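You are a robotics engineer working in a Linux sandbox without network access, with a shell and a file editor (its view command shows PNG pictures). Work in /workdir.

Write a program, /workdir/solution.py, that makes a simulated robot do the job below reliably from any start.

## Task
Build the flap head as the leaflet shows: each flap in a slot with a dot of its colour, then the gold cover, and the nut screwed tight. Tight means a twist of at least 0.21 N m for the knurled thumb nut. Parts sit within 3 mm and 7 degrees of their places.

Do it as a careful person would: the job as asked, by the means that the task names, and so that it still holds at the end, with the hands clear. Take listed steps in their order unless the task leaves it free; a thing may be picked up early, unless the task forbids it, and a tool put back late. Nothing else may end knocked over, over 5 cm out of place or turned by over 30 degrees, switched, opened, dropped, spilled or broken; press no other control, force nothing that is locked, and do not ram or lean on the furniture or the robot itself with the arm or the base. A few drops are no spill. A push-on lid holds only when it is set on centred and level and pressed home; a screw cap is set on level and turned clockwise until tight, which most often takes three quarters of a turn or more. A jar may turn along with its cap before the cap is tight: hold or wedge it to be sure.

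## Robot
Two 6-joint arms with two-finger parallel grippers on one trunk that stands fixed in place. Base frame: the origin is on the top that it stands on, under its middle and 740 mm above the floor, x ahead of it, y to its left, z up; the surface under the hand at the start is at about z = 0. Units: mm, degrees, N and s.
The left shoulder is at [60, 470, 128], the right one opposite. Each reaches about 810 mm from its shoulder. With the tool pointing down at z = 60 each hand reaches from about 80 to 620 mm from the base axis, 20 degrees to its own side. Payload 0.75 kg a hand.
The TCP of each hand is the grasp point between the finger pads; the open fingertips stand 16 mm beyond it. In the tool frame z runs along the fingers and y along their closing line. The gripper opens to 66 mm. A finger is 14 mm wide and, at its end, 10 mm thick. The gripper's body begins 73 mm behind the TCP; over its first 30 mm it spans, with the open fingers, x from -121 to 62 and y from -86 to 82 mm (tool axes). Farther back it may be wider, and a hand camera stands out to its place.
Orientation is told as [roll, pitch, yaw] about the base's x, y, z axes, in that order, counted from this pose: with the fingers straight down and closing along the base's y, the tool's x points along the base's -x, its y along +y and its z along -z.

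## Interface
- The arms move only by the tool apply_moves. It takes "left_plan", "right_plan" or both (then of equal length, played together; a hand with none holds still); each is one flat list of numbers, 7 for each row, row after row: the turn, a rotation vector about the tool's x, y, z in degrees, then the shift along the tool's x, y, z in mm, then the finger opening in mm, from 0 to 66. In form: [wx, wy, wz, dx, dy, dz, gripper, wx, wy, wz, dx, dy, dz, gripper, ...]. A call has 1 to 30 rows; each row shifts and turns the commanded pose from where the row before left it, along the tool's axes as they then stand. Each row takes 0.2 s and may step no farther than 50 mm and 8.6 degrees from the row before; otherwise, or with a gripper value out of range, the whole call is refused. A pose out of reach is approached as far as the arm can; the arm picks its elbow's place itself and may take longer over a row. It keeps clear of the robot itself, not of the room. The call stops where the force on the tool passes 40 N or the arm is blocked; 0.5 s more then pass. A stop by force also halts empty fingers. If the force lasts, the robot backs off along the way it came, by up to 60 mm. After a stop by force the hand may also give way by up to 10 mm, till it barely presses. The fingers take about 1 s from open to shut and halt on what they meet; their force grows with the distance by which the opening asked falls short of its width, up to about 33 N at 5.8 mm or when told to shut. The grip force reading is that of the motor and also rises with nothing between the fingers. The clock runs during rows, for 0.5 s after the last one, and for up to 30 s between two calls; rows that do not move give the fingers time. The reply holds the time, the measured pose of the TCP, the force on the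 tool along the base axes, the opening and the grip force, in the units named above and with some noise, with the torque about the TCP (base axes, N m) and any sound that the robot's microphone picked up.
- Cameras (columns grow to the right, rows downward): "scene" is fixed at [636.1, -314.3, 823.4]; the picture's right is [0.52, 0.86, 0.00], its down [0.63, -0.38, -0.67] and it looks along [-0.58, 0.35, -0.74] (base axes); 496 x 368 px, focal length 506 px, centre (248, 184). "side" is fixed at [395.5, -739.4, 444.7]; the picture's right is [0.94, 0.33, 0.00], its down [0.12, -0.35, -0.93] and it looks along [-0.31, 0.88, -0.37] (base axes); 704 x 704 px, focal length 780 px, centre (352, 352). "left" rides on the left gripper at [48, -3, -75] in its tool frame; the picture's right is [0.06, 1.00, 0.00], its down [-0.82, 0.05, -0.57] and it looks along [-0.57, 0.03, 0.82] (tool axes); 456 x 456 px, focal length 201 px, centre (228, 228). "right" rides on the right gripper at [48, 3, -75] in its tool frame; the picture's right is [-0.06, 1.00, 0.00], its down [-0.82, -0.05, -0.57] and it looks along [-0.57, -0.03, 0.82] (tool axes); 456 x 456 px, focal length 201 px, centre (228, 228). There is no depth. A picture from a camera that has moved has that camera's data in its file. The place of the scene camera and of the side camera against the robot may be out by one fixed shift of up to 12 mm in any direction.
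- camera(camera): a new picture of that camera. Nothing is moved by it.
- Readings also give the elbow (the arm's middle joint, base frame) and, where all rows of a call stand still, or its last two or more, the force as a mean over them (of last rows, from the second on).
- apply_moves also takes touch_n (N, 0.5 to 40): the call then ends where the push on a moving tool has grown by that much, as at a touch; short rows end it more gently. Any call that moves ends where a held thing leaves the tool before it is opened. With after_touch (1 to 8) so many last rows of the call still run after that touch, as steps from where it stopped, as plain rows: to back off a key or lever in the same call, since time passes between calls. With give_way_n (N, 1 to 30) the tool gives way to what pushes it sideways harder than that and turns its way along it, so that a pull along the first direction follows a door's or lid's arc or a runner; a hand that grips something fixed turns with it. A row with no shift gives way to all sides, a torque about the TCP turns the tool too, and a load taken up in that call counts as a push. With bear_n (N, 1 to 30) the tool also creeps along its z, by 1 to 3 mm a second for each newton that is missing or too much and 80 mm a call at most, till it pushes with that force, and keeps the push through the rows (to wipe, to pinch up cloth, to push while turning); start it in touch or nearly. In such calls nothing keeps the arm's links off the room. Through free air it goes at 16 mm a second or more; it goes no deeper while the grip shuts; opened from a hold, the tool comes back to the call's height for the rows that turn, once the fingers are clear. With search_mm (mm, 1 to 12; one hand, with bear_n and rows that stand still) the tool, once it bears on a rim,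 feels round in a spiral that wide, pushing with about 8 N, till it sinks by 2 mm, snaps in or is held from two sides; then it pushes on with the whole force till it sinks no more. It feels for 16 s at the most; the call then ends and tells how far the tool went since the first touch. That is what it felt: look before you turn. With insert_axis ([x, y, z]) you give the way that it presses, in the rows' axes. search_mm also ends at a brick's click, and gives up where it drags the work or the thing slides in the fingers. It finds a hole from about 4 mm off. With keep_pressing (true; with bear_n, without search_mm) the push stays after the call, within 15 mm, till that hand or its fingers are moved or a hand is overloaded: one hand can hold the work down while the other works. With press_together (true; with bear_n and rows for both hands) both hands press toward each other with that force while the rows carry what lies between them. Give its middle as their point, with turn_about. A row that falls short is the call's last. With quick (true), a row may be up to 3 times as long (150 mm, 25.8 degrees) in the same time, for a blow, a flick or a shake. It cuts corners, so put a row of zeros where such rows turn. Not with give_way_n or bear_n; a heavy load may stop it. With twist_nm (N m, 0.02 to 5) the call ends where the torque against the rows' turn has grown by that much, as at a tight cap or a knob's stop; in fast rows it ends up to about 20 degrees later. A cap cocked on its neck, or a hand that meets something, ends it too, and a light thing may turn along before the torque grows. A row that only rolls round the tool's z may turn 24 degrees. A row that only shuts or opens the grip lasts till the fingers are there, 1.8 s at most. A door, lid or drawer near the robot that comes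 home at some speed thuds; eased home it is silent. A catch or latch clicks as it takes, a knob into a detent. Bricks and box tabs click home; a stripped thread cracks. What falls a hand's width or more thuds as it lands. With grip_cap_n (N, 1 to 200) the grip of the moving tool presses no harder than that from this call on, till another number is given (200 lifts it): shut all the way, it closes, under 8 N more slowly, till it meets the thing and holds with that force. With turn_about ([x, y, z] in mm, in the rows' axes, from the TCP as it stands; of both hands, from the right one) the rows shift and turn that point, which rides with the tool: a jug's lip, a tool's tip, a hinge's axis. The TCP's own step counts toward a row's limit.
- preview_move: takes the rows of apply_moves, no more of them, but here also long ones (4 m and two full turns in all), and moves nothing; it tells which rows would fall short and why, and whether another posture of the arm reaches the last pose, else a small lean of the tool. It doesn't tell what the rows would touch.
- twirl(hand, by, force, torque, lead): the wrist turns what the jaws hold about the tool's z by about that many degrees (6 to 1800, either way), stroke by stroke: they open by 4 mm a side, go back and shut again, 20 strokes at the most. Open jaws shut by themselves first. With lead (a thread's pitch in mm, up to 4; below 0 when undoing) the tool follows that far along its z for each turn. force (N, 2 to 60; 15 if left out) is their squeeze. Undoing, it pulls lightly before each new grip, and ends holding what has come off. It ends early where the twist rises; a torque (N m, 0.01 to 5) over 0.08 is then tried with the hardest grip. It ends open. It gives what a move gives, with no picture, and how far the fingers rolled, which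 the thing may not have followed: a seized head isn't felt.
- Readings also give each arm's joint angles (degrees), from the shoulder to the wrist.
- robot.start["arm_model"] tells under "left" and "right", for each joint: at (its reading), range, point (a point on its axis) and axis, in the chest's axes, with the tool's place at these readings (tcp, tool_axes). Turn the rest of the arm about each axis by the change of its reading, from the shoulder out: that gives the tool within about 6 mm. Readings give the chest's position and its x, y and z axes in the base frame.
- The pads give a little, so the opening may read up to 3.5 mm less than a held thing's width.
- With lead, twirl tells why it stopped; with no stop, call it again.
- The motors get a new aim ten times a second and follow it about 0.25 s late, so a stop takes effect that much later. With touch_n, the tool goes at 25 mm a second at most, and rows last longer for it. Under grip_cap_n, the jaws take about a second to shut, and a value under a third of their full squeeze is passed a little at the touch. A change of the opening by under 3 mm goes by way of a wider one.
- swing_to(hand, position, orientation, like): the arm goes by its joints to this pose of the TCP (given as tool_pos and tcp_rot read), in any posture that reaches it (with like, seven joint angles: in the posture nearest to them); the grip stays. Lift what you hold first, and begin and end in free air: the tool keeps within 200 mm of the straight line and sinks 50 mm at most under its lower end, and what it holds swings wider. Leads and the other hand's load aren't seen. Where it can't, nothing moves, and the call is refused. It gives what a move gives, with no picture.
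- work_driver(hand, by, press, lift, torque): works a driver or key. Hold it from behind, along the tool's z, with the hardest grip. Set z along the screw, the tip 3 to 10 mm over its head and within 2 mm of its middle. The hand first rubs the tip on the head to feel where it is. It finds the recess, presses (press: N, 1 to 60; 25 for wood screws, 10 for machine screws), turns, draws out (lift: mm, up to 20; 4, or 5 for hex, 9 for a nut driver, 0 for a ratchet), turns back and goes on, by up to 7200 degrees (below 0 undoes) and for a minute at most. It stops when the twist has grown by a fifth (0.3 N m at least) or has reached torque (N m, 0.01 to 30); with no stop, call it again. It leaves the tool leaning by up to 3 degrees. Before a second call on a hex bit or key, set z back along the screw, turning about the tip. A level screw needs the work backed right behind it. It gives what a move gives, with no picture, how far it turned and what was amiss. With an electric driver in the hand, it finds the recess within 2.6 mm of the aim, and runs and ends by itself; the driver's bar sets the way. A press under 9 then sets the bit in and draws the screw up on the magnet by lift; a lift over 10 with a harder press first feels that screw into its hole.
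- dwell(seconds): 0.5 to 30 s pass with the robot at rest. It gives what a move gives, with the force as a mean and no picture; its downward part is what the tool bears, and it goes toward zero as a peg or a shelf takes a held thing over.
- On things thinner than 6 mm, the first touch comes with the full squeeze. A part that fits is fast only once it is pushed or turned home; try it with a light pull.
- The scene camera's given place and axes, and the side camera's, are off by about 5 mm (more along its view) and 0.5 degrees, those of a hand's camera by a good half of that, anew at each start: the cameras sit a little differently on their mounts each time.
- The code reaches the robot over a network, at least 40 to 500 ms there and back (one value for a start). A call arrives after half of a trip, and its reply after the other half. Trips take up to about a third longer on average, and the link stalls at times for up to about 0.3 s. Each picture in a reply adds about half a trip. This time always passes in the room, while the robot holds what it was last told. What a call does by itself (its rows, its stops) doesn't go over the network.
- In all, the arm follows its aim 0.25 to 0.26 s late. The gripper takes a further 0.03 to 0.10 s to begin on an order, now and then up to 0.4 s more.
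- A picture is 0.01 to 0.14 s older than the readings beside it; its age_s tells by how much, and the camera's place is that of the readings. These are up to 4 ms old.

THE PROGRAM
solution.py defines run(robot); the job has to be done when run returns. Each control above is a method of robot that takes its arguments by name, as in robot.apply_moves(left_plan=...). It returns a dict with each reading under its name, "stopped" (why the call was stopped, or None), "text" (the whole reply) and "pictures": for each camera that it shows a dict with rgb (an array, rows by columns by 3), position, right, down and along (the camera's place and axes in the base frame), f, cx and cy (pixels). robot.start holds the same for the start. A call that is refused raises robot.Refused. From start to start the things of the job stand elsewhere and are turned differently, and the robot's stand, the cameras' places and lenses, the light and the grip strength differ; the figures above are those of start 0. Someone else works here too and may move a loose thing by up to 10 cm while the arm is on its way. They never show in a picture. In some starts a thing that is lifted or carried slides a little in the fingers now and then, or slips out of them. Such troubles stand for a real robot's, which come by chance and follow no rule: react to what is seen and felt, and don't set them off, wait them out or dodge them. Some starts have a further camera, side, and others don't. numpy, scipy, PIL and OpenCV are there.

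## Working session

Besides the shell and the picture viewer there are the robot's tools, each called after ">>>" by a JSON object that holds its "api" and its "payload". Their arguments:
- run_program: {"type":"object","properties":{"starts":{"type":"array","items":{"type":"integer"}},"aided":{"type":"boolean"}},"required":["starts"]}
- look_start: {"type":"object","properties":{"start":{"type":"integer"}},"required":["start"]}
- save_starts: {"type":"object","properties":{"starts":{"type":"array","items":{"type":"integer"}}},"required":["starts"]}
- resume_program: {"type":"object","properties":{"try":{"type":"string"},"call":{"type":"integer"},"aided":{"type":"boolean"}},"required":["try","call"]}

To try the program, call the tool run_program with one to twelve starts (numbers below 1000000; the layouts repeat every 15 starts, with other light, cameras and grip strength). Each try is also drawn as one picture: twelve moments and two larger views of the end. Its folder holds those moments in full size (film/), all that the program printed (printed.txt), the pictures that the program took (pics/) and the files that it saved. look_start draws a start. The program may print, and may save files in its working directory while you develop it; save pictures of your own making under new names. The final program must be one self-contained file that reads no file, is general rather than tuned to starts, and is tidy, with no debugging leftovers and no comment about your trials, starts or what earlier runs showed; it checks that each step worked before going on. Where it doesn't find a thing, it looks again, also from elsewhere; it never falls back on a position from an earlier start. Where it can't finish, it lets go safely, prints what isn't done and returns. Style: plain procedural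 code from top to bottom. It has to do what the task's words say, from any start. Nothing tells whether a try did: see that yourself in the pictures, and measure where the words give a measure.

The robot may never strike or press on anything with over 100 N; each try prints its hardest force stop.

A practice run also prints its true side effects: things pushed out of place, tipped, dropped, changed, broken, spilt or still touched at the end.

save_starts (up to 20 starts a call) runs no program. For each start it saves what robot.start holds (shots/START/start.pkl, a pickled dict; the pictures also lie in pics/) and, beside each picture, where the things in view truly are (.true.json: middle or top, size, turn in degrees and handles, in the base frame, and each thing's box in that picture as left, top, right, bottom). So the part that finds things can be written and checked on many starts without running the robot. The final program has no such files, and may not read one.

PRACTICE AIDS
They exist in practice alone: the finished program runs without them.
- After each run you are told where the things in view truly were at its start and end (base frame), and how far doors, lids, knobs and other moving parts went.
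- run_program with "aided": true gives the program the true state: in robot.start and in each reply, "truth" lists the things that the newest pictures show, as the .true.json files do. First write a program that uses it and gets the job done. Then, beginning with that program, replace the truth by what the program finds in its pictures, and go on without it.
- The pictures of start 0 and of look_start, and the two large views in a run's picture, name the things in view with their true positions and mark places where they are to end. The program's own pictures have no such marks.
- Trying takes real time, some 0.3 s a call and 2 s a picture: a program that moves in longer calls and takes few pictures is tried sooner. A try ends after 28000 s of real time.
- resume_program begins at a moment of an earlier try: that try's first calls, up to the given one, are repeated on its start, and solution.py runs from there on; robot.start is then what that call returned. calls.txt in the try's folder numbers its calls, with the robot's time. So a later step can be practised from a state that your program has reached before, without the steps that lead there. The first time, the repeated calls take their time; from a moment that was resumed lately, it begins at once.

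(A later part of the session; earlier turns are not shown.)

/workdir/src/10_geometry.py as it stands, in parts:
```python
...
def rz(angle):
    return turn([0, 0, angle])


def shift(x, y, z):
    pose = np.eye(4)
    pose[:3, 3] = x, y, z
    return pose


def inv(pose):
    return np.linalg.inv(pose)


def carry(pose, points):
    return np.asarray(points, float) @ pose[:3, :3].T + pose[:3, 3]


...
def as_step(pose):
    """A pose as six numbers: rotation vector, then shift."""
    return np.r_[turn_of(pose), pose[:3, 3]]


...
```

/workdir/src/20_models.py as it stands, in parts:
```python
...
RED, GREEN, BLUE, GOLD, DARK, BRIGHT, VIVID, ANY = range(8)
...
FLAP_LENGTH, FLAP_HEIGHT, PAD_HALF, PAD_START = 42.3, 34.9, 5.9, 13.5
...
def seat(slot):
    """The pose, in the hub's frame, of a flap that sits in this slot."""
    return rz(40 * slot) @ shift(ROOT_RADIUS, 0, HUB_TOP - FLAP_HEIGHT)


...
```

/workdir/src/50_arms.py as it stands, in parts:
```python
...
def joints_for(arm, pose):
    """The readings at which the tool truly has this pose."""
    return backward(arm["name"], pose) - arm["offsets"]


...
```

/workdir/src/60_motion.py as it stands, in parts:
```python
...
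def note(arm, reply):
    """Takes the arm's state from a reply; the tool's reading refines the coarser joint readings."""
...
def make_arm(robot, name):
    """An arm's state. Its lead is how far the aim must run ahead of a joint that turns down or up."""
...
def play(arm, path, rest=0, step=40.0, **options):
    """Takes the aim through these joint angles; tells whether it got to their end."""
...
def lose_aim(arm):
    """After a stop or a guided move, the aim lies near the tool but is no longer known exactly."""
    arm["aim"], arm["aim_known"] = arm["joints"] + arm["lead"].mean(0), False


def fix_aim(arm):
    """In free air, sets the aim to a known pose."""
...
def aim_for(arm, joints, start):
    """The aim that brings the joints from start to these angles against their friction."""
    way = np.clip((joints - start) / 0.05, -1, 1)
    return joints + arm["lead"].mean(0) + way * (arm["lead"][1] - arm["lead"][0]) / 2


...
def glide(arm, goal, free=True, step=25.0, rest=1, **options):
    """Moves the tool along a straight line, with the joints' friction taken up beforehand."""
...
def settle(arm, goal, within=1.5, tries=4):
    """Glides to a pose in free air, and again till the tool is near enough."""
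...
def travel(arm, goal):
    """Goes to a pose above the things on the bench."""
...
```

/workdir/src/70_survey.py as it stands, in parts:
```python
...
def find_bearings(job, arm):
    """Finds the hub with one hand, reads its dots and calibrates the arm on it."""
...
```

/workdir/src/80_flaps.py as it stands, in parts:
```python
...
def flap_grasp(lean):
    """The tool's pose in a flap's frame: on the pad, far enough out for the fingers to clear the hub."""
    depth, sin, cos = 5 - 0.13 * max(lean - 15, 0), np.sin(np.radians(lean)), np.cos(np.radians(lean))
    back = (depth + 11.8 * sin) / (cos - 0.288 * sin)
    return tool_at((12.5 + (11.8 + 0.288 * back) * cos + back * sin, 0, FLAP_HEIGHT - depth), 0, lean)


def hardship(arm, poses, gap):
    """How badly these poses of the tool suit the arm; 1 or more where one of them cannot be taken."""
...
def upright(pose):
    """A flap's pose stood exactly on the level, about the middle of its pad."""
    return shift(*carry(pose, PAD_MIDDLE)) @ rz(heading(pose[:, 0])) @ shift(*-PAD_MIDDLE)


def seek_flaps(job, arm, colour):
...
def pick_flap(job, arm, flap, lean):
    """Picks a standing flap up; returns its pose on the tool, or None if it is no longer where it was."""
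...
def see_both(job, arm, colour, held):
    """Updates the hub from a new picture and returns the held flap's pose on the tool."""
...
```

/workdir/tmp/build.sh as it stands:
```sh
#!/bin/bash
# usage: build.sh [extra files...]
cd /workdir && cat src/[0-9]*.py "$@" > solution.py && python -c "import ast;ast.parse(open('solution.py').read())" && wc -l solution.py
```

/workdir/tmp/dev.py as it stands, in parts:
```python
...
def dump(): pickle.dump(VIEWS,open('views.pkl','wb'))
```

```bash
cd /workdir && cat src/40_finding.py src/50_arms.py
```

```text
# ---------------------------------------------------------------- finding things in a picture

def from_above(view, z, step):
    """The work area as if seen from above at this height, with the place of each cell."""
    x, y = np.meshgrid(np.arange(-120, 480, step), np.arange(-420, 420, step), indexing="ij")
    places = np.stack([x, y, np.full(x.shape, z)], -1)
    local = carry(inv(view["camera"]), places)
    pixels = project(view, local)
    seen = (local[..., 2] > 20) & (pixels > 1).all(-1) & (pixels < np.array(view["rgb"].shape[1::-1]) - 1).all(-1)
    return sample(view["rgb"], pixels.clip(-10, 2000)), places, seen


def hub_scene(flaps):
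    """The hub's outline and solids, with flaps in these slots."""
    solids = HUB_SOLIDS + [planes for slot in flaps for planes in moved_solids(seat(slot), FLAP_SOLIDS)]
    return np.vstack([dots_outline(), teeth_outline(flaps), plate_outline()]), solids


def find_hub(view):
    """Seeks the ring of dots whose colours go round three times, and fits the hub to it."""
    step = 1.5
    rgb, places, seen = from_above(view, HUB_TOP, step)
    hue = (rgb @ np.exp(2j * np.pi * np.arange(3) / 3)) / (rgb.mean(-1) + 40) * seen
    cells = np.arange(-16, 17) * step
    spot = cells[:, None] + 1j * cells[None, :]
    band = np.exp(-((np.abs(spot) - DOT_RING) / 4) ** 2)
    answers = [fftconvolve(hue, band / band.sum() * np.exp(-3j * way * np.angle(-spot)), "same") for way in (1, -1)]
    score = np.maximum(*np.abs(answers)) - 0.6 * fftconvolve(np.abs(hue), np.abs(spot) < 7, "same") / 69
    best, best_share = None, 0.6
    for _ in range(4):
        cell = np.unravel_index(score.argmax(), score.shape)
        score[np.linalg.norm(places - places[cell], axis=2) < 30] = -np.inf
        way = 0 if abs(answers[0][cell]) > abs(answers[1][cell]) else 1
        angle = np.degrees(np.angle(answers[way][cell])) / (3 if way else -3)
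        sight = places[cell] - view["camera"][:3, 3]
        for farther in (0.0, -0.07, 0.07):
            guess = shift(*(places[cell] + farther * sight - [0, 0, HUB_TOP])) @ rz(angle)
            pose, share = fit_outline(view, guess, np.vstack([dots_outline(), teeth_outline([])]), HUB_SOLIDS,
                                      [3, 3, 2, 2], guess, [3, 3, 5, 8, 8, 15], (0, 0, HUB_TOP))
            if share > best_share:
                best, best_share = pose, share
        if best is not None:
            break
    if best is None:
        return None
    outline, solids = hub_scene([])
    fits = [fit_outline(view, best @ rz(40 * slot), outline, solids, [6, 4, 3, 2], best @ rz(40 * slot),
                        [3, 3, 2, 5, 5, 8], (0, 0, HUB_TOP)) for slot in range(9)]
    return max(fits, key=lambda fit: fit[1])[0]


def dot_colours(view, hub):
    """The colour of each slot's dot: three of each, as they fit the picture best."""
    spots = carry(hub, DOT_PLACES[:, None] + ring(2.0, 8))
    shown = visible(view, np.eye(4), spots.reshape(-1, 3), moved_solids(hub, HUB_SOLIDS[2:3])).reshape(9, 8, 1)
    rgb = sample(view["rgb"], pixels_of(view, spots))
    tint = ((rgb / rgb.mean(-1, keepdims=True).clip(1) - 1) * shown).mean(1)
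    return (linear_sum_assignment(np.repeat(tint, 3, axis=1), maximize=True)[1] // 3).tolist(), tint.max(1)


def find_mount(view, tool, gap):
    """The hand camera's true pose on the tool, from where it sees the open fingers."""
    fits = [fit_outline(view, tool @ shift(*nudge), finger_outline(gap), [], [12, 8, 5, 3, 2], tool,
                        [0.3, 0.3, 0.3, 4, 3, 5], carry(inv(tool), view["camera"][:3, 3]))
            for nudge in ((0, 0, 0), (3, 0, -4), (-3, 0, 4), (0, 2, 0), (0, -2, 0), (2, 0, 2), (-2, 0, -2))]
    return inv(max(fits, key=lambda fit: fit[1])[0]) @ view["camera"]


def bench_balance(view):
    """Gains that give the green bench, and so all else, the same colour in any light."""
    rgb, _, seen = from_above(view, 0, 6)
    r, g, b = np.moveaxis(rgb, -1, 0)
    bench = rgb[seen & (g > 1.12 * r) & (g > 1.03 * b) & (g > 60) & (g < 245)]
    if len(bench) < 100:
        return np.ones(3)
    return np.array([0.79, 1.0, 0.86]) / np.median(bench / bench[:, 1:2], axis=0)


def colour_masks(view):
    if "masks" not in view:
        rgb = cv2.GaussianBlur(view["rgb"], (0, 0), 0.7)
        r, g, b = np.moveaxis(np.log(rgb + 6), -1, 0)
        warm, cool, grey = r - g, b - g, rgb.mean(-1)
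        light = np.percentile(grey[:180], 70)
        view["masks"] = {RED: (warm > 0.33) & (cool > -0.4),
                         GREEN: (warm + cool < -0.62) & (warm < -0.2) & (cool < -0.22),
                         BLUE: (cool - warm > 0.36) & (cool > 0.12) & (warm < -0.08),
                         GOLD: (warm > -0.06) & (warm < 0.6) & (cool < -0.3),
                         DARK: (grey < 0.62 * light) & (np.hypot(warm, cool) < 0.24)}
    return view["masks"]


def paint(image, pixels, value):
    """Fills the hull of these pixels."""
    pixels = pixels - 0.4 * np.sign(pixels - pixels.mean(0))
    hull = cv2.convexHull(np.round((pixels.clip(-2000, 2000) - 0.5) * 8).astype(np.int32))
    cv2.fillConvexPoly(image, hull, value, shift=3)


def open_area(view, bodies=()):
    """The part of the picture that neither the fingers nor these bodies cover."""
    area = np.ones(view["rgb"].shape[:2], np.uint8)
    for body in list(view["fingers"]) + list(bodies):
        if carry(inv(view["camera"]), body)[:, 2].min() > 2:
            paint(area, pixels_of(view, body), 0)
    return area > 0


def on_level(view, pixel, z):
    """Where a pixel's line of sight meets this height, or None."""
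    sight = view["camera"][:3, :3] @ np.r_[(pixel - view["centre"]) / view["f"], 1]
    if sight[2] > -0.2 or view["camera"][2, 3] < z:
        return None
    return view["camera"][:3, 3] + sight * (z - view["camera"][2, 3]) / sight[2]


def blobs(view, mask, z, least, most):
    """The patches of a mask that lie in the work area and have an area (mm2) between least and most."""
    mask = cv2.morphologyEx(mask.astype(np.uint8), cv2.MORPH_OPEN, np.ones((3, 3), np.uint8))
    count, labels, stats, middles = cv2.connectedComponentsWithStats(mask, connectivity=4)
    for label in range(1, count):
        place = on_level(view, middles[label] + 0.5, z)
        if place is None or not (-110 < place[0] < 450 and abs(place[1]) < 420):
            continue
        local = carry(inv(view["camera"]), place)
        if least < stats[label, 4] * local[2] ** 3 / norm(local) / view["f"] ** 2 < most and stats[label, 4] > 25:
            yield labels == label, place


# The ways a flap can rest, each with the height of its pad's middle.
STANCES = {"upright": (np.eye(4), FLAP_HEIGHT / 2), "lying": (rx(90), PAD_HALF),
           "on its pad": (ry(90), FLAP_LENGTH - PAD_MIDDLE[0]), "on its root": (ry(-90), PAD_MIDDLE[0])}


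def flap_match(view, pose, patch, area):
    """How well a flap at this pose explains a patch of colour, and how far off (pixels) its middle is."""
    parts = [(PAD_BODY, 1), (COLLAR_BODY, 2), (ROOT_BODY, 2)]
    if carry(inv(pose), view["camera"][:3, 3])[0] > PAD_START:
        parts.reverse()
    parts = [(pixels_of(view, carry(pose, body)), value) for body, value in parts]
    corners = np.vstack([pixels for pixels, _ in parts])
    low = corners.min(0).clip(0, area.shape[1] - 1).astype(int)
    high = np.maximum(corners.max(0).clip(0, area.shape[1] - 1).astype(int), low) + 1
    window = np.s_[low[1]:high[1], low[0]:high[0]]
    drawn = np.zeros(area[window].shape, np.uint8)
    for pixels, value in parts:
        paint(drawn, pixels - low, value)
    pad, root = (drawn == 1) & area[window], (drawn == 2) & area[window]
    if pad.sum() < 10:
        return 0.0, np.zeros(2)
    shared = (pad & patch["mask"][window]).sum()
    darkness = ((root & colour_masks(view)[DARK][window]).sum() + 2) / (root.sum() + 6)
    middle = np.argwhere(pad).mean(0)[::-1] + low
    return shared / (pad.sum() + patch["size"] - shared) * (0.5 + 0.5 * darkness), patch["middle"] - middle


def flap_guesses(view, patch, area, stance, yaws):
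    """Poses at these yaws that lay a flap's pad over a patch, the best match first."""
    tilt, height = STANCES[stance]
    guesses = []
    for yaw in yaws:
        pixel = patch["middle"] + 0.5
        for _ in range(3):
            place = on_level(view, pixel, height + 5)
            if place is None:
                break
            pose = shift(*place) @ rz(yaw) @ tilt @ shift(*-PAD_MIDDLE)
            match, off = flap_match(view, pose, patch, area)
            guesses.append((match, yaw, pose))
            pixel = pixel + off
            if norm(off) < 0.7 or match < 0.25:
                break
    return sorted(guesses, key=lambda guess: -guess[0])


def fit_patch(view, colour, patch, area, stance):
    """The flap in this stance that best explains a patch of its colour, or None."""
    coarse = flap_guesses(view, patch, area, stance, range(0, 360, 15))
    if not coarse or coarse[0][0] < 0.35:
        return None
    tilt = STANCES[stance][0][:3, :3]
    spread = np.r_[np.abs(tilt.T @ [1, 1, 10]), np.abs(tilt.T @ [6, 6, 5])]
    fits = []
    for change in (0, -5, 5, -10, 10):
        guess = flap_guesses(view, patch, area, stance, [coarse[0][1] + change])[0][2]
        pose, share = fit_outline(view, guess, FLAP_OUTLINES[colour], FLAP_SOLIDS, [6, 4, 3, 2, 2], guess, spread,
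                                  PAD_MIDDLE)
        whole = visible(view, pose, np.vstack([ROOT_BODY, PAD_BODY])).mean()
        score = flap_match(view, pose, patch, area)[0] * (0.4 + 0.6 * share) * min(whole + 0.2, 1)
        fits.append({"pose": pose, "stance": stance, "score": score, "colour": colour})
    return max(fits, key=lambda fit: fit["score"])


def find_flaps(view, colour, covered=(), near=None):
    """The flaps of a colour that are not behind the covered bodies, or those of them near a place."""
    area, found = open_area(view, covered), []
    for mask, place in blobs(view, colour_masks(view)[colour] & area, 20, 120, 2200):
        if near is not None and norm((place - near)[:2]) > 35:
            continue
        patch = {"mask": mask, "size": mask.sum(), "middle": np.argwhere(mask).mean(0)[::-1]}
        fits = []
        for stance in STANCES:
            fits += filter(None, [fit_patch(view, colour, patch, area, stance)])
            if fits and fits[0]["score"] > 0.62:
                break
        found += [fit for fit in sorted(fits, key=lambda fit: -fit["score"])[:1] if fit["score"] > 0.4]
    return found


# ---------------------------------------------------------------- the arms' build and the room they need

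SHOULDERS = {"left": (60, 470, 128), "right": (60, -470, 128)}
UPPER_ARM, FOREARM, HAND = (59.55, 0, 300), 300.0, 199.8
LOWEST, HIGHEST = np.array([-170, -100, 30, -160, 20, -174]), np.array([170, 66, 170, 160, 123, 174])
WIDE_OPEN = 66.0

# Balls (x, y, z, radius) that enclose the gripper, in the tool's frame.
GRIPPER = np.array([(0, y, -84, 20) for y in range(-64, 65, 16)]
                   + [(x, y, -84, 17) for x in (-17, 17) for y in (-30, 0, 30)]
                   + [(x, y, z, 16) for x, z in ((-100, -103), (-106, -110), (-90, -115), (-78, -124)) for y in (-9, 9)]
                   + [(-50, 0, -122, 16), (54, 0, -80, 13), (0, 0, -112, 32), (0, 0, -160, 38), (0, 0, -200, 38)],
                   float)
MAST_FOOT, MAST_WAY, MAST_RADIUS = np.array([-5.0, 0, 105]), carry(ry(-19), [0, 0, 1]), 17.0


def forward(name, joints):
    q1, q2, q3, q4, q5, q6 = joints
    return (shift(*SHOULDERS[name]) @ rz(q1) @ ry(q2) @ shift(*UPPER_ARM) @ ry(q3) @ shift(0, 0, FOREARM)
            @ rz(q4) @ ry(q5) @ rz(q6) @ shift(0, 0, HAND))


def backward(name, pose):
    """The joint angles, elbow up, for a pose of the tool; a pose too far off gives a stretched arm."""
    wrist = carry(pose, [0, 0, -HAND]) - SHOULDERS[name]
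    upper, crank = norm(UPPER_ARM), np.arctan2(UPPER_ARM[0], UPPER_ARM[2])
    bend = np.arccos(np.clip((wrist @ wrist - upper ** 2 - FOREARM ** 2) / (2 * upper * FOREARM), -1, 1))
    rise = (np.arctan2(norm(wrist[:2]), wrist[2])
            - np.arctan2(FOREARM * np.sin(bend), upper + FOREARM * np.cos(bend)))
    q1, q2, q3 = heading(wrist), np.degrees(rise - crank), np.degrees(bend + crank)
    hand = inv(rz(q1) @ ry(q2 + q3)) @ pose
    return np.array([q1, q2, q3, heading(hand[:, 2]), np.degrees(np.arccos(np.clip(hand[2, 2], -1, 1))),
                     heading([-hand[2, 0], hand[2, 1]])])


def jacobian(name, joints):
    """The tool's step, in its own axes, for a degree of each joint."""
    back = inv(forward(name, joints))
    return np.stack([as_step(back @ forward(name, joints + 0.01 * unit)) for unit in np.eye(6)], 1) / 0.01


def joints_for(arm, pose):
    """The readings at which the tool truly has this pose."""
    return backward(arm["name"], pose) - arm["offsets"]


def pose_at(arm, joints):
    return forward(arm["name"], joints + arm["offsets"])


def spare_angle(joints):
    return float(min((joints - LOWEST).min(), (HIGHEST - joints).min()))


def to_post(points, centre, radius, top):
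    """Distances to an upright cylinder that stands on the bench."""
    out, up = np.linalg.norm(points[:, :2] - centre[:2], axis=1) - radius, points[:, 2] - top
    return np.hypot(out.clip(0), up.clip(0)) + np.maximum(out, up).clip(None, 0)


def to_mast(points):
    along = ((points - MAST_FOOT) @ MAST_WAY).clip(0)
    pole = np.linalg.norm(points - MAST_FOOT - along[:, None] * MAST_WAY, axis=1) - MAST_RADIUS
    return np.minimum.reduce([pole, to_post(points, np.zeros(2), 51, 42), to_post(points, np.zeros(2), 38, 100)])


def finger_balls(gap):
    return np.array([(1, s * (gap / 2 + out), z, radius) for s in (1, -1)
                     for out, z, radius in ((4, 10, 8), (6, -4, 12), (8, -22, 18), (12, -50, 27))])


def clearance(arm, pose, gap):
    """How far the hand is from the mast, and its body from the hub and from what stands on the bench."""
    body, fingers = carry(pose, GRIPPER[:, :3]), finger_balls(gap)
    gaps = [to_mast(body) - GRIPPER[:, 3], to_mast(carry(pose, fingers[:, :3])) - fingers[:, 3],
            body[:, 2] - GRIPPER[:, 3] - arm["floor"]]
    if arm["hub"] is not None:
        gaps += [to_post(body, arm["hub"][:3, 3], radius, top) - GRIPPER[:, 3]
                 for radius, top in ((ROOT_RADIUS + FLAP_LENGTH, HUB_TOP), (STUD_RADIUS, STUD_TOP))]
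    return float(min(gap.min() for gap in gaps))
```

```bash
cd /workdir && cat src/60_motion.py src/70_survey.py src/80_flaps.py tmp/dev.py tmp/x2.py
```

```text
# ---------------------------------------------------------------- moving and looking

def read_pose(name, reply):
    roll, pitch, yaw = reply[name + "_tcp_rot"]
    return shift(*reply[name + "_tool_pos"]) @ rz(yaw) @ ry(pitch) @ rx(roll) @ DOWN


def note(arm, reply):
    """Takes the arm's state from a reply; the tool's reading refines the coarser joint readings."""
    name = arm["name"]
    joints = np.array(reply[name + "_joint angles"])[[0, 1, 3, 4, 5, 6]]
    if name == "left":
        joints[[0, 3, 5]] *= -1
    noise = np.repeat([0.06, 0.08], 3)
    slopes = jacobian(name, joints) / noise[:, None]
    miss = as_step(inv(forward(name, joints)) @ read_pose(name, reply)) / noise
    arm["joints"] = joints + np.linalg.solve(slopes.T @ slopes + np.eye(6) / 0.05 ** 2, slopes.T @ miss)
    arm["pose"] = pose_at(arm, arm["joints"])
    arm["gap"], arm["reply"] = reply[name + "_finger_gap"], reply


def make_arm(robot, name):
    """An arm's state. Its lead is how far the aim must run ahead of a joint that turns down or up."""
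    arm = {"robot": robot, "name": name, "side": 1 if name == "left" else -1, "offsets": np.zeros(6),
           "grip": WIDE_OPEN, "hub": None, "floor": 45.0, "balance": np.ones(3), "aim_known": False,
           "lead": np.array([[-0.25, -1.2, -0.4, -0.1, -0.3, -0.3], [0.25, -0.1, 0.6, 0.1, 0.1, 0.3]])}
    note(arm, robot.start)
    arm["aim"] = arm["joints"].copy()
    view = make_view(robot.start["pictures"][name])
    arm["given_mount"] = inv(arm["pose"]) @ view["camera"]
    arm["mount"] = find_mount(view, arm["pose"], arm["gap"])
    return arm


def look(arm):
    """A picture from the hand, with the camera where it truly is."""
    name = arm["name"]
    view = make_view(arm["robot"].camera(camera=name)["pictures"][name])
    arm["joints"] = backward(name, view["camera"] @ inv(arm["given_mount"]))
    arm["pose"] = pose_at(arm, arm["joints"])
    view["camera"] = arm["pose"] @ arm["mount"]
    view["rgb"] *= arm["balance"].astype(np.float32)
    view["fingers"] = [carry(arm["pose"], body) for body in finger_bodies(arm["gap"])]
    view["hidden_by"] = [solid(body) for body in view["fingers"]]
    return view


def play(arm, path, rest=0, step=40.0, **options):
    """Takes the aim through these joint angles; tells whether it got to their end."""
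    name, rows, start = arm["name"], [], arm["aim"]
    for end in path:
        count = 1
        while True:
            poses = [forward(name, start + (end - start) * k / count) for k in range(count + 1)]
            steps = np.array([as_step(inv(a) @ b) for a, b in zip(poses, poses[1:])])
            excess = max(np.linalg.norm(steps[:, :3], axis=1).max() / 8.4,
                         np.linalg.norm(steps[:, 3:], axis=1).max() / step)
            if excess <= 1:
                break
            count = max(count + 1, int(count * excess))
        rows += list(steps)
        start = end
    rows += [np.zeros(6)] * rest
    for first in range(0, len(rows), 30):
        plan = [float(value) for row in rows[first:first + 30] for value in (*row, arm["grip"])]
        note(arm, arm["robot"].apply_moves(**{name + "_plan": plan}, **options))
        if arm["reply"]["stopped"]:
            lose_aim(arm)
            return False
    arm["aim"] = start
    return True


def lose_aim(arm):
    """After a stop or a guided move, the aim lies near the tool but is no longer known exactly."""
    arm["aim"], arm["aim_known"] = arm["joints"] + arm["lead"].mean(0), False


def fix_aim(arm):
    """In free air, sets the aim to a known pose."""
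    pose = forward(arm["name"], arm["aim"])
    angles = Rotation.from_matrix((pose @ inv(DOWN))[:3, :3]).as_euler("xyz", degrees=True)
    note(arm, arm["robot"].swing_to(hand=arm["name"], position=pose[:3, 3].tolist(), orientation=angles.tolist(),
                                    like=arm["reply"][arm["name"] + "_joint angles"]))
    arm["aim_known"] = True


def aim_for(arm, joints, start):
    """The aim that brings the joints from start to these angles against their friction."""
    way = np.clip((joints - start) / 0.05, -1, 1)
    return joints + arm["lead"].mean(0) + way * (arm["lead"][1] - arm["lead"][0]) / 2


def learn_lead(arm, joints, start):
    """After a free move, corrects the lead by what the joints still lack."""
    lack = np.clip(joints - arm["joints"], -1, 1)
    for j in np.flatnonzero(np.abs(joints - start) > 0.05):
        way = int(joints[j] > start[j])
        arm["lead"][way, j] += 0.8 * lack[j]
        if abs(joints[j] - start[j]) > 3:
            arm["lead"][1 - way, j] += 0.5 * lack[j]
        band = np.clip(arm["lead"][1, j] - arm["lead"][0, j], 0.1, 2.6)
        arm["lead"][1 - way, j] = arm["lead"][way, j] + (-band if way else band)


def glide(arm, goal, free=True, step=25.0, rest=1, **options):
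    """Moves the tool along a straight line, with the joints' friction taken up beforehand."""
    start, here = arm["joints"], arm["pose"]
    change = as_step(inv(here) @ goal)
    count = int(max(norm(change[:3]) / 7, norm(change[3:]) / step)) + 1
    line = [start] + [joints_for(arm, here @ from_step(change * k / count)) for k in range(1, count + 1)]
    line = np.clip(line, LOWEST - [0, 0, 12, 0, 0, 0], HIGHEST + 1)
    lead = aim_for(arm, line[-1], start) - line[-1]
    done = play(arm, [joints + lead for joints in line], rest, step + 5, **options)
    if done and free:
        learn_lead(arm, line[-1], start)
    return done


def settle(arm, goal, within=1.5, tries=4):
    """Glides to a pose in free air, and again till the tool is near enough."""
    for _ in range(tries):
        if not glide(arm, goal):
            return False
        if norm(arm["pose"][:3, 3] - goal[:3, 3]) < within:
            break
    return True


def trim(arm, point, place, within=0.25, tries=6):
    """With the wrist alone, whose steps are finer, brings a point of the tool right over a place."""
    for _ in range(tries):
        start, here = arm["joints"], carry(arm["pose"], point)
        if norm((place - here)[:2]) < within:
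            break
        slopes = np.stack([carry(pose_at(arm, start + unit), point) - here for unit in np.eye(6)[3:5]], 1)
        goal, aim = start.copy(), arm["aim"].copy()
        goal[3:5] += np.linalg.solve(slopes[:2], (place - here)[:2]).clip(-1.5, 1.5)
        aim[3:5] = aim_for(arm, goal, start)[3:5]
        if not play(arm, [aim], rest=1):
            break
        learn_lead(arm, goal, start)


def room(arm, joints):
    """The clearance of the hand and of anything that it may carry."""
    pose = pose_at(arm, joints)
    tip = pose[None, :3, 3]
    gaps = [clearance(arm, pose, max(arm["grip"], arm["gap"])), to_mast(tip)[0] - 30, tip[0, 2] - 35 - arm["floor"]]
    if arm["hub"] is not None:
        gaps += [to_post(tip, arm["hub"][:3, 3], radius, top)[0] - 35
                 for radius, top in ((ROOT_RADIUS + FLAP_LENGTH, HUB_TOP), (STUD_RADIUS, STUD_TOP))]
    return min(gaps)


def route(arm, goal):
    """Joint angles that lead to the goal, by a detour where the mast or the hub is in the way."""
    start, end = arm["joints"], joints_for(arm, goal)
    need = min(25.0, room(arm, start) - 2, room(arm, end) - 2)
    best, best_room = None, -np.inf
    for out, up in ((0, 0), (0, 30), (40, 20), (80, 20), (120, 30), (170, 40)):
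        path = [start]
        for joints in (start, end):
            pose = pose_at(arm, joints)
            aside = min(out, max(270 - pose[0, 3], 0))
            for back in (0, 20, 40, 60, 80, 100):
                passing = joints_for(arm, shift(aside, arm["side"] * back, up) @ pose)
                if passing[2] >= min(joints[2], 40) - 1e-6:
                    break
            passing[5] = joints[5] + wrap(passing[5] - joints[5])
            path.append(np.clip(passing, np.minimum(LOWEST, joints), np.maximum(HIGHEST, joints)))
        path.append(end)
        least = min(room(arm, a + (b - a) * part) for a, b in zip(path, path[1:])
                    for part in np.linspace(0, 1, 2 + int((np.abs(b - a) * [3, 3, 3, 1, 1, 1]).max() / 6)))
        if least > best_room:
            best, best_room = path, least
        if least >= need:
            break
    return [b for a, b in zip(best, best[1:]) if norm(b - a) > 0.01] or [end]


def travel(arm, goal):
    """Goes to a pose above the things on the bench."""
    if not arm["aim_known"]:
        fix_aim(arm)
    path = [arm["joints"]] + route(arm, goal)
    done = play(arm, [aim_for(arm, b, a) for a, b in zip(path, path[1:])], rest=1)
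    if done:
        learn_lead(arm, path[-1], path[-2])
    return done


def set_grip(arm, opening, rows=1, **options):
    arm["grip"] = float(np.clip(opening, 0, WIDE_OPEN))
    return play(arm, [], rest=rows, **options)


def tool_at(place, yaw, lean=0.0):
    """A pose of the tool whose camera looks down and towards yaw; lean tilts the hand back from there."""
    return shift(*place) @ rz(yaw) @ ry(-lean) @ DOWN


# ---------------------------------------------------------------- getting to know the hub and the arms

def fit_hub(job, view, guess, reaches=(8, 5, 3, 2, 2)):
    """The hub's pose in a picture, starting from a guess, and the share of its outline that was found."""
    outline, solids = hub_scene(job["filled"])
    return fit_outline(view, guess, outline, solids, reaches, guess, [1.5, 1.5, 1.5, 4, 4, 4], (0, 0, HUB_TOP))


def calibrate(arm, sightings):
    """Finds the offsets of the joint readings under which all sightings show one upright hub on the bench."""
    def misses(values):
        hub = shift(values[6], values[7], HUB_TOP) @ rz(values[8])
        steps = [as_step(inv(hub) @ forward(arm["name"], joints + values[:6]) @ seen @ shift(0, 0, HUB_TOP))
                 / [0.3, 0.3, 0.2, 0.7, 0.7, 1.0] for joints, seen in sightings]
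        return np.r_[np.concatenate(steps), values[:6] / [0.5, 1, 1, 3, 2, 2]]

    first = pose_at(arm, sightings[0][0]) @ sightings[0][1]
    values = least_squares(misses, np.r_[arm["offsets"], first[:2, 3], heading(first[:, 0])], loss="soft_l1").x
    arm["offsets"], arm["hub"] = values[:6], shift(values[6], values[7], 0) @ rz(values[8])
    arm["pose"] = pose_at(arm, arm["joints"])


def survey_poses(arm):
    """Poses from which a hand sees its side of the bench."""
    side = arm["side"]
    return [tool_at((x, side * y, 215), side * yaw)
            for x, y, yaw in ((170, 160, -90), (170, 270, -90), (250, 110, -130), (110, 230, -60), (240, 260, -120))]


def find_bearings(job, arm):
    """Finds the hub with one hand, reads its dots and calibrates the arm on it."""
    for pose in survey_poses(arm):
        travel(arm, pose)
        view = look(arm)
        hub = find_hub(view)
        if hub is not None:
            break
    else:
        return False
    arm["balance"] = bench_balance(view)
    calibrate(arm, [(arm["joints"], inv(arm["pose"]) @ hub)])
    centre, sightings, readings = arm["hub"][:3, 3], [], []
    away = heading(centre - SHOULDERS[arm["name"]])
    for swing in (0, 50, -40, 25, -20, 70):
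        yaw = away + arm["side"] * swing
        pose = tool_at(centre + carry(rz(away), [-35, 0, 170]), yaw)
        if room(arm, joints_for(arm, pose)) < 15 or len(sightings) == 3 or not travel(arm, pose):
            continue
        view = look(arm)
        hub = find_hub(view)
        if hub is None:
            continue
        if job["turn"] is None:
            job["turn"] = heading(hub[:, 0])
        hub, share = fit_hub(job, view, hub @ rz(40 * round(wrap(job["turn"] - heading(hub[:, 0])) / 40)))
        if share > 0.6:
            sightings.append((arm["joints"], inv(arm["pose"]) @ hub))
            readings.append(dot_colours(view, hub))
    if not sightings:
        return False
    calibrate(arm, sightings)
    job["readings"] += readings
    job["colours"] = max(job["readings"], key=lambda reading: np.sort(reading[1])[:3].sum())[0]
    return True


def park(arm):
    """Takes a hand up and out of the other's way."""
    if arm["pose"][2, 3] < 145:
        glide(arm, placed(arm["pose"], [*arm["pose"][:2, 3], 150]))
    travel(arm, tool_at((290, arm["side"] * 400, 240), -arm["side"] * 60))


# ---------------------------------------------------------------- the flaps

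ENTRY_HEIGHT = 4.0


def flap_grasp(lean):
    """The tool's pose in a flap's frame: on the pad, far enough out for the fingers to clear the hub."""
    depth, sin, cos = 5 - 0.13 * max(lean - 15, 0), np.sin(np.radians(lean)), np.cos(np.radians(lean))
    back = (depth + 11.8 * sin) / (cos - 0.288 * sin)
    return tool_at((12.5 + (11.8 + 0.288 * back) * cos + back * sin, 0, FLAP_HEIGHT - depth), 0, lean)


def hardship(arm, poses, gap):
    """How badly these poses of the tool suit the arm; 1 or more where one of them cannot be taken."""
    worst = 0.0
    for pose in poses:
        joints = joints_for(arm, pose)
        worst = max(worst, np.exp(-(clearance(arm, pose, gap) - 6) / 6), np.exp(-(joints[2] - 24) / 7),
                    np.exp(-(spare_angle(joints - [0, 0, joints[2] - 90, 0, 0, 0]) + 1) / 2))
    return worst


def best_lean(arm, flap, slot):
    """The lean that suits both the place where a flap stands and its slot, and how hard the two are then."""
    options = []
    for lean in range(-15, 36, 5):
        grasp = flap_grasp(lean)
        hard = max(hardship(arm, [shift(0, 0, up) @ flap @ grasp for up in (0, 45, 110)], 30),
                   hardship(arm, [shift(0, 0, up) @ arm["hub"] @ seat(slot) @ grasp for up in (0, 30, 65)], 20))
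        options.append((hard + ((lean - 10) / 60) ** 2, hard, lean))
    return min(options)[1:]


def seated_bodies(job, arm):
    """The hub and the flaps in it, as bodies that cover a part of a picture."""
    bodies = [prism(ring(HUB_RADIUS + 7, 12), PLATE_TOP + 20, HUB_TOP + 2)]
    bodies += [carry(seat(slot), block(0, FLAP_LENGTH + 4, PAD_HALF + 4, -3, FLAP_HEIGHT + 3)) for slot in job["filled"]]
    return [carry(arm["hub"], body) for body in bodies]


def flap_middle(flap):
    return carry(flap["pose"], PAD_MIDDLE)


def upright(pose):
    """A flap's pose stood exactly on the level, about the middle of its pad."""
    return shift(*carry(pose, PAD_MIDDLE)) @ rz(heading(pose[:, 0])) @ shift(*-PAD_MIDDLE)


def seek_flaps(job, arm, colour):
    for pose in survey_poses(arm):
        travel(arm, pose)
        flaps = find_flaps(look(arm), colour, seated_bodies(job, arm))
        if flaps:
            return flaps
    return []


def see_held(arm, view, colour, held):
    """The pose on the tool of the flap that it holds, or None if no such flap is seen."""
    hidden_by, spread = view["hidden_by"], [0.7, 4, 0.7, 2, 0.5, 2]
    best, best_share = None, 0.5
    for dx, dz, tip in [(0, 0, 0)] + [(dx, dz, tip) for tip in (0, -8, 8, -18, 18) for dz in (0, -4, -9, 4)
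                                      for dx in (0, -4, 4)]:
        pivot = inv(held)[:3, 3]
        guess = arm["pose"] @ held @ shift(*pivot) @ ry(tip) @ shift(*(np.array([dx, 0, dz]) - pivot))
        pose, share = fit_outline(view, guess, FLAP_OUTLINES[colour], FLAP_SOLIDS, [7, 5, 3, 2, 2], guess, spread, pivot)
        if share > best_share:
            best, best_share = inv(arm["pose"]) @ pose, share
        if best_share > 0.8:
            break
    return best


def pick_flap(job, arm, flap, lean):
    """Picks a standing flap up; returns its pose on the tool, or None if it is no longer where it was."""
    colour, grasp = flap["colour"], flap_grasp(lean)
    arm["grip"] = 32.0
    travel(arm, shift(0, 0, 85) @ upright(flap["pose"]) @ grasp)
    for up in (45, 22, 0):
        if up < 45:
            settle(arm, shift(0, 0, up) @ upright(flap["pose"]) @ grasp, 1.5 if up == 0 else 3)
        else:
            glide(arm, shift(0, 0, up) @ upright(flap["pose"]) @ grasp)
        view = look(arm)
        pose, share = fit_outline(view, flap["pose"], FLAP_OUTLINES[colour], FLAP_SOLIDS, [9, 6, 4, 3, 2],
                                  upright(flap["pose"]), [1, 1, 3, 3, 3, 3], PAD_MIDDLE)
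        print("   pick", up, round(share, 2), as_step(inv(flap["pose"]) @ pose))
        if share < 0.6:
            glide(arm, shift(0, 0, 85 - up) @ arm["pose"])
            return None
        flap["pose"] = pose
    held = inv(arm["pose"]) @ flap["pose"]
    set_grip(arm, 0, 2)
    print("   gap", arm["gap"], arm["reply"][arm["name"] + "_grasp_force"], as_step(inv(inv(grasp)) @ held))
    glide(arm, shift(0, 0, 85) @ arm["pose"])
    centred = inv(tool_at(inv(held)[:3, 3] * [1, 0, 1], 0, np.degrees(np.arctan2(inv(held)[0, 2], -inv(held)[2, 2]))))
    seen = see_held(arm, look(arm), colour, centred)
    print("   held", None if seen is None else as_step(inv(centred) @ seen))
    return seen


def see_both(job, arm, colour, held):
    """Updates the hub from a new picture and returns the held flap's pose on the tool."""
    view = look(arm)
    held = see_held(arm, view, colour, held)
    if held is None:
        return None
    view["hidden_by"] = view["hidden_by"] + moved_solids(arm["pose"] @ held, FLAP_SOLIDS)
    hub, share = fit_hub(job, view, arm["hub"])
    print("   hub", round(share, 2), as_step(inv(arm["hub"]) @ hub @ shift(0, 0, HUB_TOP)) - [0, 0, 0, 0, 0, HUB_TOP])
    if share > 0.5:
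        arm["hub"] = hub
    return held


def insert_flap(job, arm, slot, colour, held):
    def tool_for(height):
        return arm["hub"] @ shift(0, 0, FLAP_HEIGHT + height) @ seat(slot) @ inv(held)

    def offset():
        return as_step(inv(arm["hub"] @ shift(0, 0, FLAP_HEIGHT) @ seat(slot)) @ arm["pose"] @ held)

    travel(arm, tool_for(35))
    held = see_both(job, arm, colour, held)
    settle(arm, tool_for(10), 2.5)
    held = see_both(job, arm, colour, held)
    for attempt in range(5):
        settle(arm, tool_for(ENTRY_HEIGHT), 1.5)
        print("  settled", offset())
        trim(arm, carry(held, [3, 0, 0]), carry(tool_for(0) @ held, [3, 0, 0]))
        print("  trimmed", offset())
        held = see_both(job, arm, colour, held)
        print("  seen   ", offset())
        trim(arm, carry(held, [3, 0, 0]), carry(tool_for(0) @ held, [3, 0, 0]))
        print("  trimmed", offset())
        glide(arm, placed(arm["pose"], arm["pose"][:3, 3] - (offset()[5] + 5) * arm["hub"][:3, 2]), False, 3)
        print("  down   ", offset(), arm["reply"][arm["name"] + "_ft_force"])
        held = see_both(job, arm, colour, held)
        print("  seen   ", offset())
        if offset()[5] < -2:
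            break
    else:
        return False
    for height in (-15, -28, -38):
        glide(arm, tool_for(height), False, 6)
        print("  deeper ", offset(), arm["reply"][arm["name"] + "_ft_force"], arm["reply"]["stopped"])
    held = see_both(job, arm, colour, held)
    print("  seen   ", offset())
    set_grip(arm, 21, 2)
    glide(arm, shift(0, 0, 75) @ arm["pose"])
    return True


import pickle
np.set_printoptions(precision=2,suppress=True,linewidth=170)
VIEWS=[]
_look=look
def look(arm):
    v=_look(arm)
    VIEWS.append({'rgb':v['rgb'].clip(0,255).astype(np.uint8),**{k:v[k] for k in ('camera','f','centre','fingers','hidden_by')},'tool':arm['pose'],'hub':arm['hub'],'gap':arm['gap'],'name':arm['name'],'joints':arm['joints'],'fits':[],'clock':arm['reply']['clock']})
    v['n']=len(VIEWS)-1
    return v
_see_held=see_held
def see_held(arm,view,colour,held):
    r=_see_held(arm,view,colour,held)
    VIEWS[view['n']]['fits'].append(('held',None if r is None else arm['pose']@r))
    return r
_fit_hub=fit_hub
def fit_hub(job,view,guess,*a):
    r=_fit_hub(job,view,guess,*a)
    VIEWS[view['n']]['fits'].append(('hub',r[0],list(job['filled'])))
    return r
def dump(): pickle.dump(VIEWS,open('views.pkl','wb'))
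def run(robot):
    arms={n:make_arm(robot,n) for n in ('left','right')}
    job={'arms':arms,'filled':[],'turn':None,'readings':[]}
    arm=arms['right']
    try:
        print(find_bearings(job,arm),arm['offsets'],as_step(arm['hub']),job['colours'],[r[0] for r in job['readings']])
        for slot in [s for s in range(9) if job['colours'][s]==RED]:
            flaps=seek_flaps(job,arm,RED)
            (hard,lean),flap=min(((best_lean(arm,upright(f['pose']),slot),f) for f in flaps),key=lambda a:a[0][0]-a[1]['score'])
            print('slot',slot,len(flaps),flap['stance'],flap['score'],flap_middle(flap),hard,lean)
            held=pick_flap(job,arm,flap,lean)
            if held is None: continue
            if not insert_flap(job,arm,slot,RED,held): break
            job['filled'].append(slot)
    finally: dump()
```

View /workdir/start0/pics/000_side.png

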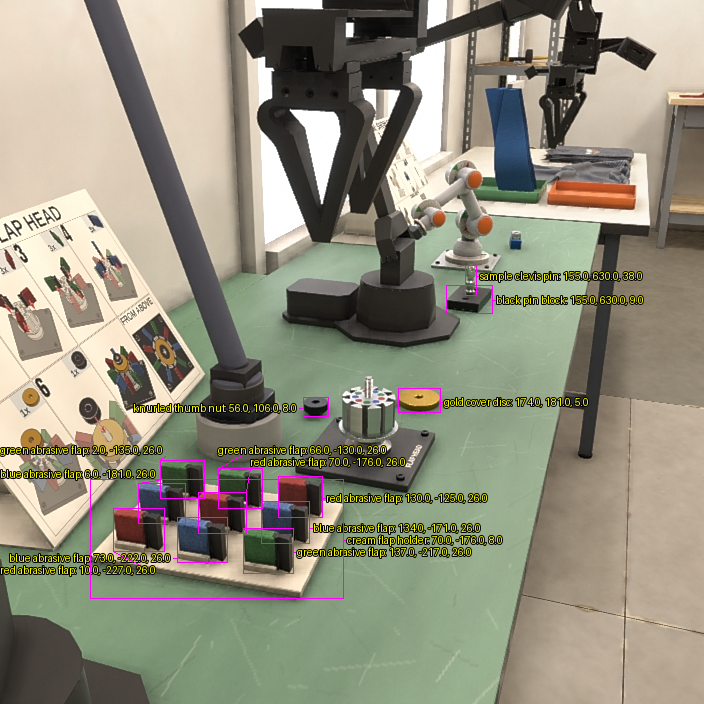

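```bash
cd /workdir && cat runs/009_start0/printed.txt | cut -c1-150 | head -90; ls runs/009_start0 shots | head -40
```

```text
True [-0.    0.09  0.03  2.82 -0.56 -0.32] [  0.     0.     0.21 150.24  25.83   0.  ] [0, 1, 2, 0, 1, 2, 0, 1, 2] [[0, 1, 2, 0, 1, 2, 0, 1, 2], [0, 1
slot 0 3 upright 0.6912112420863064 [  59.71 -169.32   21.91] 0.012337825809587413 5
   pick 45 0.86 [ 0.11 -0.79  0.11  0.39  2.25  4.  ]
   pick 22 0.87 [-0.21  0.07 -0.22 -0.26 -0.07 -0.2 ]
   pick 0 0.81 [ 0.03 -0.13  0.2   0.25 -0.02 -0.26]
   gap 10.9 33.4 [-0.14 -0.58  0.49  0.48  0.56  0.07]
   held [-0.22  0.35  0.16 -0.1  -0.21  0.53]
   hub 0.99 [-0.14 -0.16 -0.06 -0.85 -1.05 -0.71]
   hub 1.0 [ 0.06  0.05 -0.01  0.01  0.41  0.05]
  settled [-0.06 -0.09  0.03  0.17  0.5   4.51]
  trimmed [ 0.25 -0.35  0.05  1.01  0.39  8.76]
   hub 1.0 [-0.01 -0.    0.01 -0.03 -0.    0.09]
  seen    [ 0.21 -0.79 -0.16  1.51  0.63  8.37]
  trimmed [ 0.16 -0.53 -0.22  0.08  0.22  8.78]
  down    [ 0.17 -0.51 -0.22 -0.11 -0.53 -3.99] [0.4, 1.4, 3.6]
   hub 0.97 [ 0.   -0.01  0.01 -0.16 -0.08  0.1 ]
  seen    [ 0.25 -0.66 -0.22  0.32 -0.3  -4.11]
  deeper  [  0.07   0.02   0.15  -0.69  -0.59 -14.98] [0.4, 2.6, 3.7] None
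  deeper  [  0.13   0.05  -0.01  -0.77  -0.55 -27.23] [0.8, 2.7, 3.1] None
  deeper  [  0.15  -0.01  -0.17  -0.63  -0.34 -34.95] [1.4, 4.6, 9.2] None
   hub 0.75 [-0.04  0.07  0.03  0.01  0.13  0.06]
  seen    [  0.16 -21.93  -0.26  16.07  -0.39 -42.27]
slot 3 2 upright 0.6005482986615063 [   0.17 -221.4    23.76] 0.016062057051472328 5
   pick 45 0.86 [-0.24 -0.29  0.17  0.26  1.69  2.62]
   pick 22 0.82 [ 0.23  0.05  0.01 -0.01  0.22 -0.17]
   pick 0 0.83 [-0.07 -0.02 -0.31  0.19 -0.12 -0.44]
   gap 10.6 33.0 [-0.35 -0.62 -0.23  0.14  0.82 -0.23]
   held [ 0.08  0.22 -0.11 -0.56  0.08  0.4 ]
   hub 1.0 [ 0.56  0.4  -0.01 -0.26 -0.23 -0.55]
   hub 1.0 [ 0.07 -0.02 -0.03 -0.44  0.59  0.35]
  settled [-0.18  0.06  0.07 -0.18 -0.63  3.28]
  trimmed [-0.15  0.13  0.07 -0.71  0.29  6.52]
   hub 0.99 [-0.14  0.01  0.02  0.29 -0.48 -0.11]
  seen    [-0.27 -0.23 -0.02  0.49 -0.34  6.49]
  trimmed [-0.7  -0.56  0.02  1.12 -0.74  7.98]
  down    [-1.14 -0.99 -0.01  2.89 -2.16  1.28] [1.3, 5.1, 13.6]
   hub 0.99 [-0.05 -0.02  0.06 -0.11  0.09 -0.17]
  seen    [-1.28 -0.55 -0.04  2.8  -3.17  1.03]
  settled [-0.19 -0.23  0.02  0.08  0.17  5.97]
  trimmed [-0.19 -0.23  0.02  0.08  0.17  5.97]
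   hub 0.99 [ 0.09 -0.   -0.07  0.02 -0.16  0.05]
  seen    [-0.22 -0.39  0.03  0.42 -0.81  5.74]
  trimmed [-0.13 -0.66 -0.04  0.49 -0.1   7.33]
  down    [-0.77 -1.29 -0.1   3.21 -2.57  1.44] [0.8, 5.8, 11.5]
   hub 0.98 [-0.07 -0.01  0.08 -0.23  0.07 -0.  ]
  seen    [-0.86 -1.01 -0.2   3.18 -3.37  1.09]
  settled [0.11 0.12 0.03 0.29 0.29 3.96]
  trimmed [ 0.13  0.58  0.09 -2.1   0.31  5.86]
   hub 0.99 [ 0.05  0.   -0.04  0.35  0.2   0.1 ]
  seen    [ 0.04  0.27  0.08 -1.54 -0.29  5.71]
  trimmed [-0.05 -0.45  0.02  0.29  0.02  7.05]
  down    [-0.77 -1.07 -0.04  2.58 -2.48  1.43] [1.1, 4.8, 9.6]
   hub 0.99 [ 0.   -0.01  0.02 -0.16 -0.1  -0.21]
  seen    [-0.82 -0.58 -0.07  2.72 -3.67  1.3 ]
  settled [-0.18  0.12 -0.01 -0.48 -0.49  4.11]
  trimmed [-0.08 -0.07 -0.04  0.15  0.07  5.74]
   hub 0.98 [ 0.01  0.02 -0.04 -0.04 -0.04  0.22]
  seen    [-0.18 -0.15  0.02  0.81 -0.8   5.25]
  trimmed [-0.25 -0.34  0.01  0.55 -0.34  7.2 ]
  down    [-0.75 -0.78 -0.07  2.71 -2.47  1.28] [0.6, 6.4, 11.2]
   hub 0.99 [-0.06 -0.02  0.07  0.    0.08 -0.16]
  seen    [-0.87 -0.44 -0.1   2.78 -3.31  1.41]
  settled [-0.01  0.14 -0.12 -0.07  0.44  3.05]
  trimmed [ 0.31 -0.37  0.05  1.3   0.95  7.9 ]
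   hub 0.99 [ 0.05  0.02 -0.08  0.12 -0.09  0.01]
  seen    [0.07 0.31 0.14 0.93 0.06 8.64]
  trimmed [-0.15  0.37  0.13 -0.28 -0.37  9.28]
  down    [-0.47 -0.22  0.19  3.   -2.28  2.61] [0.7, 7.0, 12.0]
   hub 0.97 [-0.04  0.01  0.06 -0.2   0.01  0.16]
  seen    [-0.35 -0.98  0.17  4.13 -3.32  1.28]
runs/009_start0:
calls.txt
film
film.png
pics
printed.txt
solution.py
views.pkl

shots:
0
1
10
11
12
13
14
2
3
4
5
6
7
8
9
```

```bash
cd /workdir && cat > tmp/x4.py <<'EOF'

def run(robot):
    arms={n:make_arm(robot,n) for n in ('left','right')}
    job={'arms':arms,'filled':[],'turn':None,'readings':[]}
    arm=arms['right']
    try:
        print(find_bearings(job,arm),arm['offsets'],as_step(arm['hub']),job['colours'])
        flaps=seek_flaps(job,arm,RED)
        flap=max(flaps,key=lambda f:f['score']-hardship(arm,[upright(f['pose'])@flap_grasp(10)],30))
        held=pick_flap(job,arm,flap,10)
        for slot in (0,1,2,3,4,6,8):
            def tool_for(height): return arm["hub"] @ shift(0, 0, FLAP_HEIGHT + height) @ seat(slot) @ inv(held)
            if hardship(arm,[tool_for(0),tool_for(35)],12)>=1: print('skip',slot); continue
            away=rz(joints_for(arm,tool_for(0))[0])[:3,:3]
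            def off(): return away.T@(carry(arm['pose']@held,[4,0,0])-carry(tool_for(0)@held,[4,0,0]))
            glide(arm,shift(0,0,40)@arm['pose'])
            travel(arm,tool_for(35)); settle(arm,tool_for(14),2.5); held=see_both(job,arm,RED,held)
            print('slot',slot,arm['joints'],arm['lead'].ravel())
            for rows in (2,6):
                fix=np.zeros(3); res=[]; hits=0
                for k in range(7):
                    at=lambda h: joints_for(arm,shift(*(away@fix))@tool_for(h))
                    top,mid,end=at(20),at(11),at(-6)
                    way=np.where(end-mid>=0,1,-1); way[0]=1
                    top=top-way*[0.6,0,0,0.6,0,0.6]
                    lead=aim_for(arm,end,top)-end
                    up=joints_for(arm,shift(0,0,12-off()[2])@arm['pose'])
                    path=[aim_for(arm,up,arm['joints']),aim_for(arm,top,up),mid+lead]+[mid+(end-mid)*(i+1)/rows+lead for i in range(rows)]
                    if not play(arm,path,rest=1): print('stopped',arm['reply']['stopped']); fix_aim(arm)
                    o=off(); f=arm['reply']['right_ft_force'][2]
                    res.append('%s(%.1f %.1f %.1f|%.0f)'%('IN' if o[2]<-1.5 else '',*o,f))
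                    if o[2]>=-1.5: fix[:2]-=0.7*o[:2]
                    else: hits+=1
                    if hits==3: break
                print(' rows',rows,' '.join(res),fix[:2])
            glide(arm,tool_for(12))
            if slot in (0,3):
              for e in ([2.5,0],[-2.5,0],[0,2.5]):
                settle(arm,shift(*(away@[*e,0]))@tool_for(3),1.0); o=off()
                r=robot.apply_moves(right_plan=[0,0,0,0,0,0,0]*3,bear_n=10,search_mm=4,insert_axis=(arm['pose'][:3,:3].T@[0,0,-1]).tolist()); note(arm,r); lose_aim(arm)
                print(' search',o,off(),r['stopped'],r['text'][:260].replace('\n',' | ') if slot==0 else '')
                glide(arm,shift(0,0,18-off()[2])@arm['pose'],False); fix_aim(arm)
                settle(arm,tool_for(14),2.5); held=see_both(job,arm,RED,held)
    finally: dump()
EOF
sed -i 's/^    print("   hub"/    0 and print("   hub"/' src/80_flaps.py; tmp/build.sh tmp/dev.py tmp/x4.py
```

```text
1132 solution.py
```

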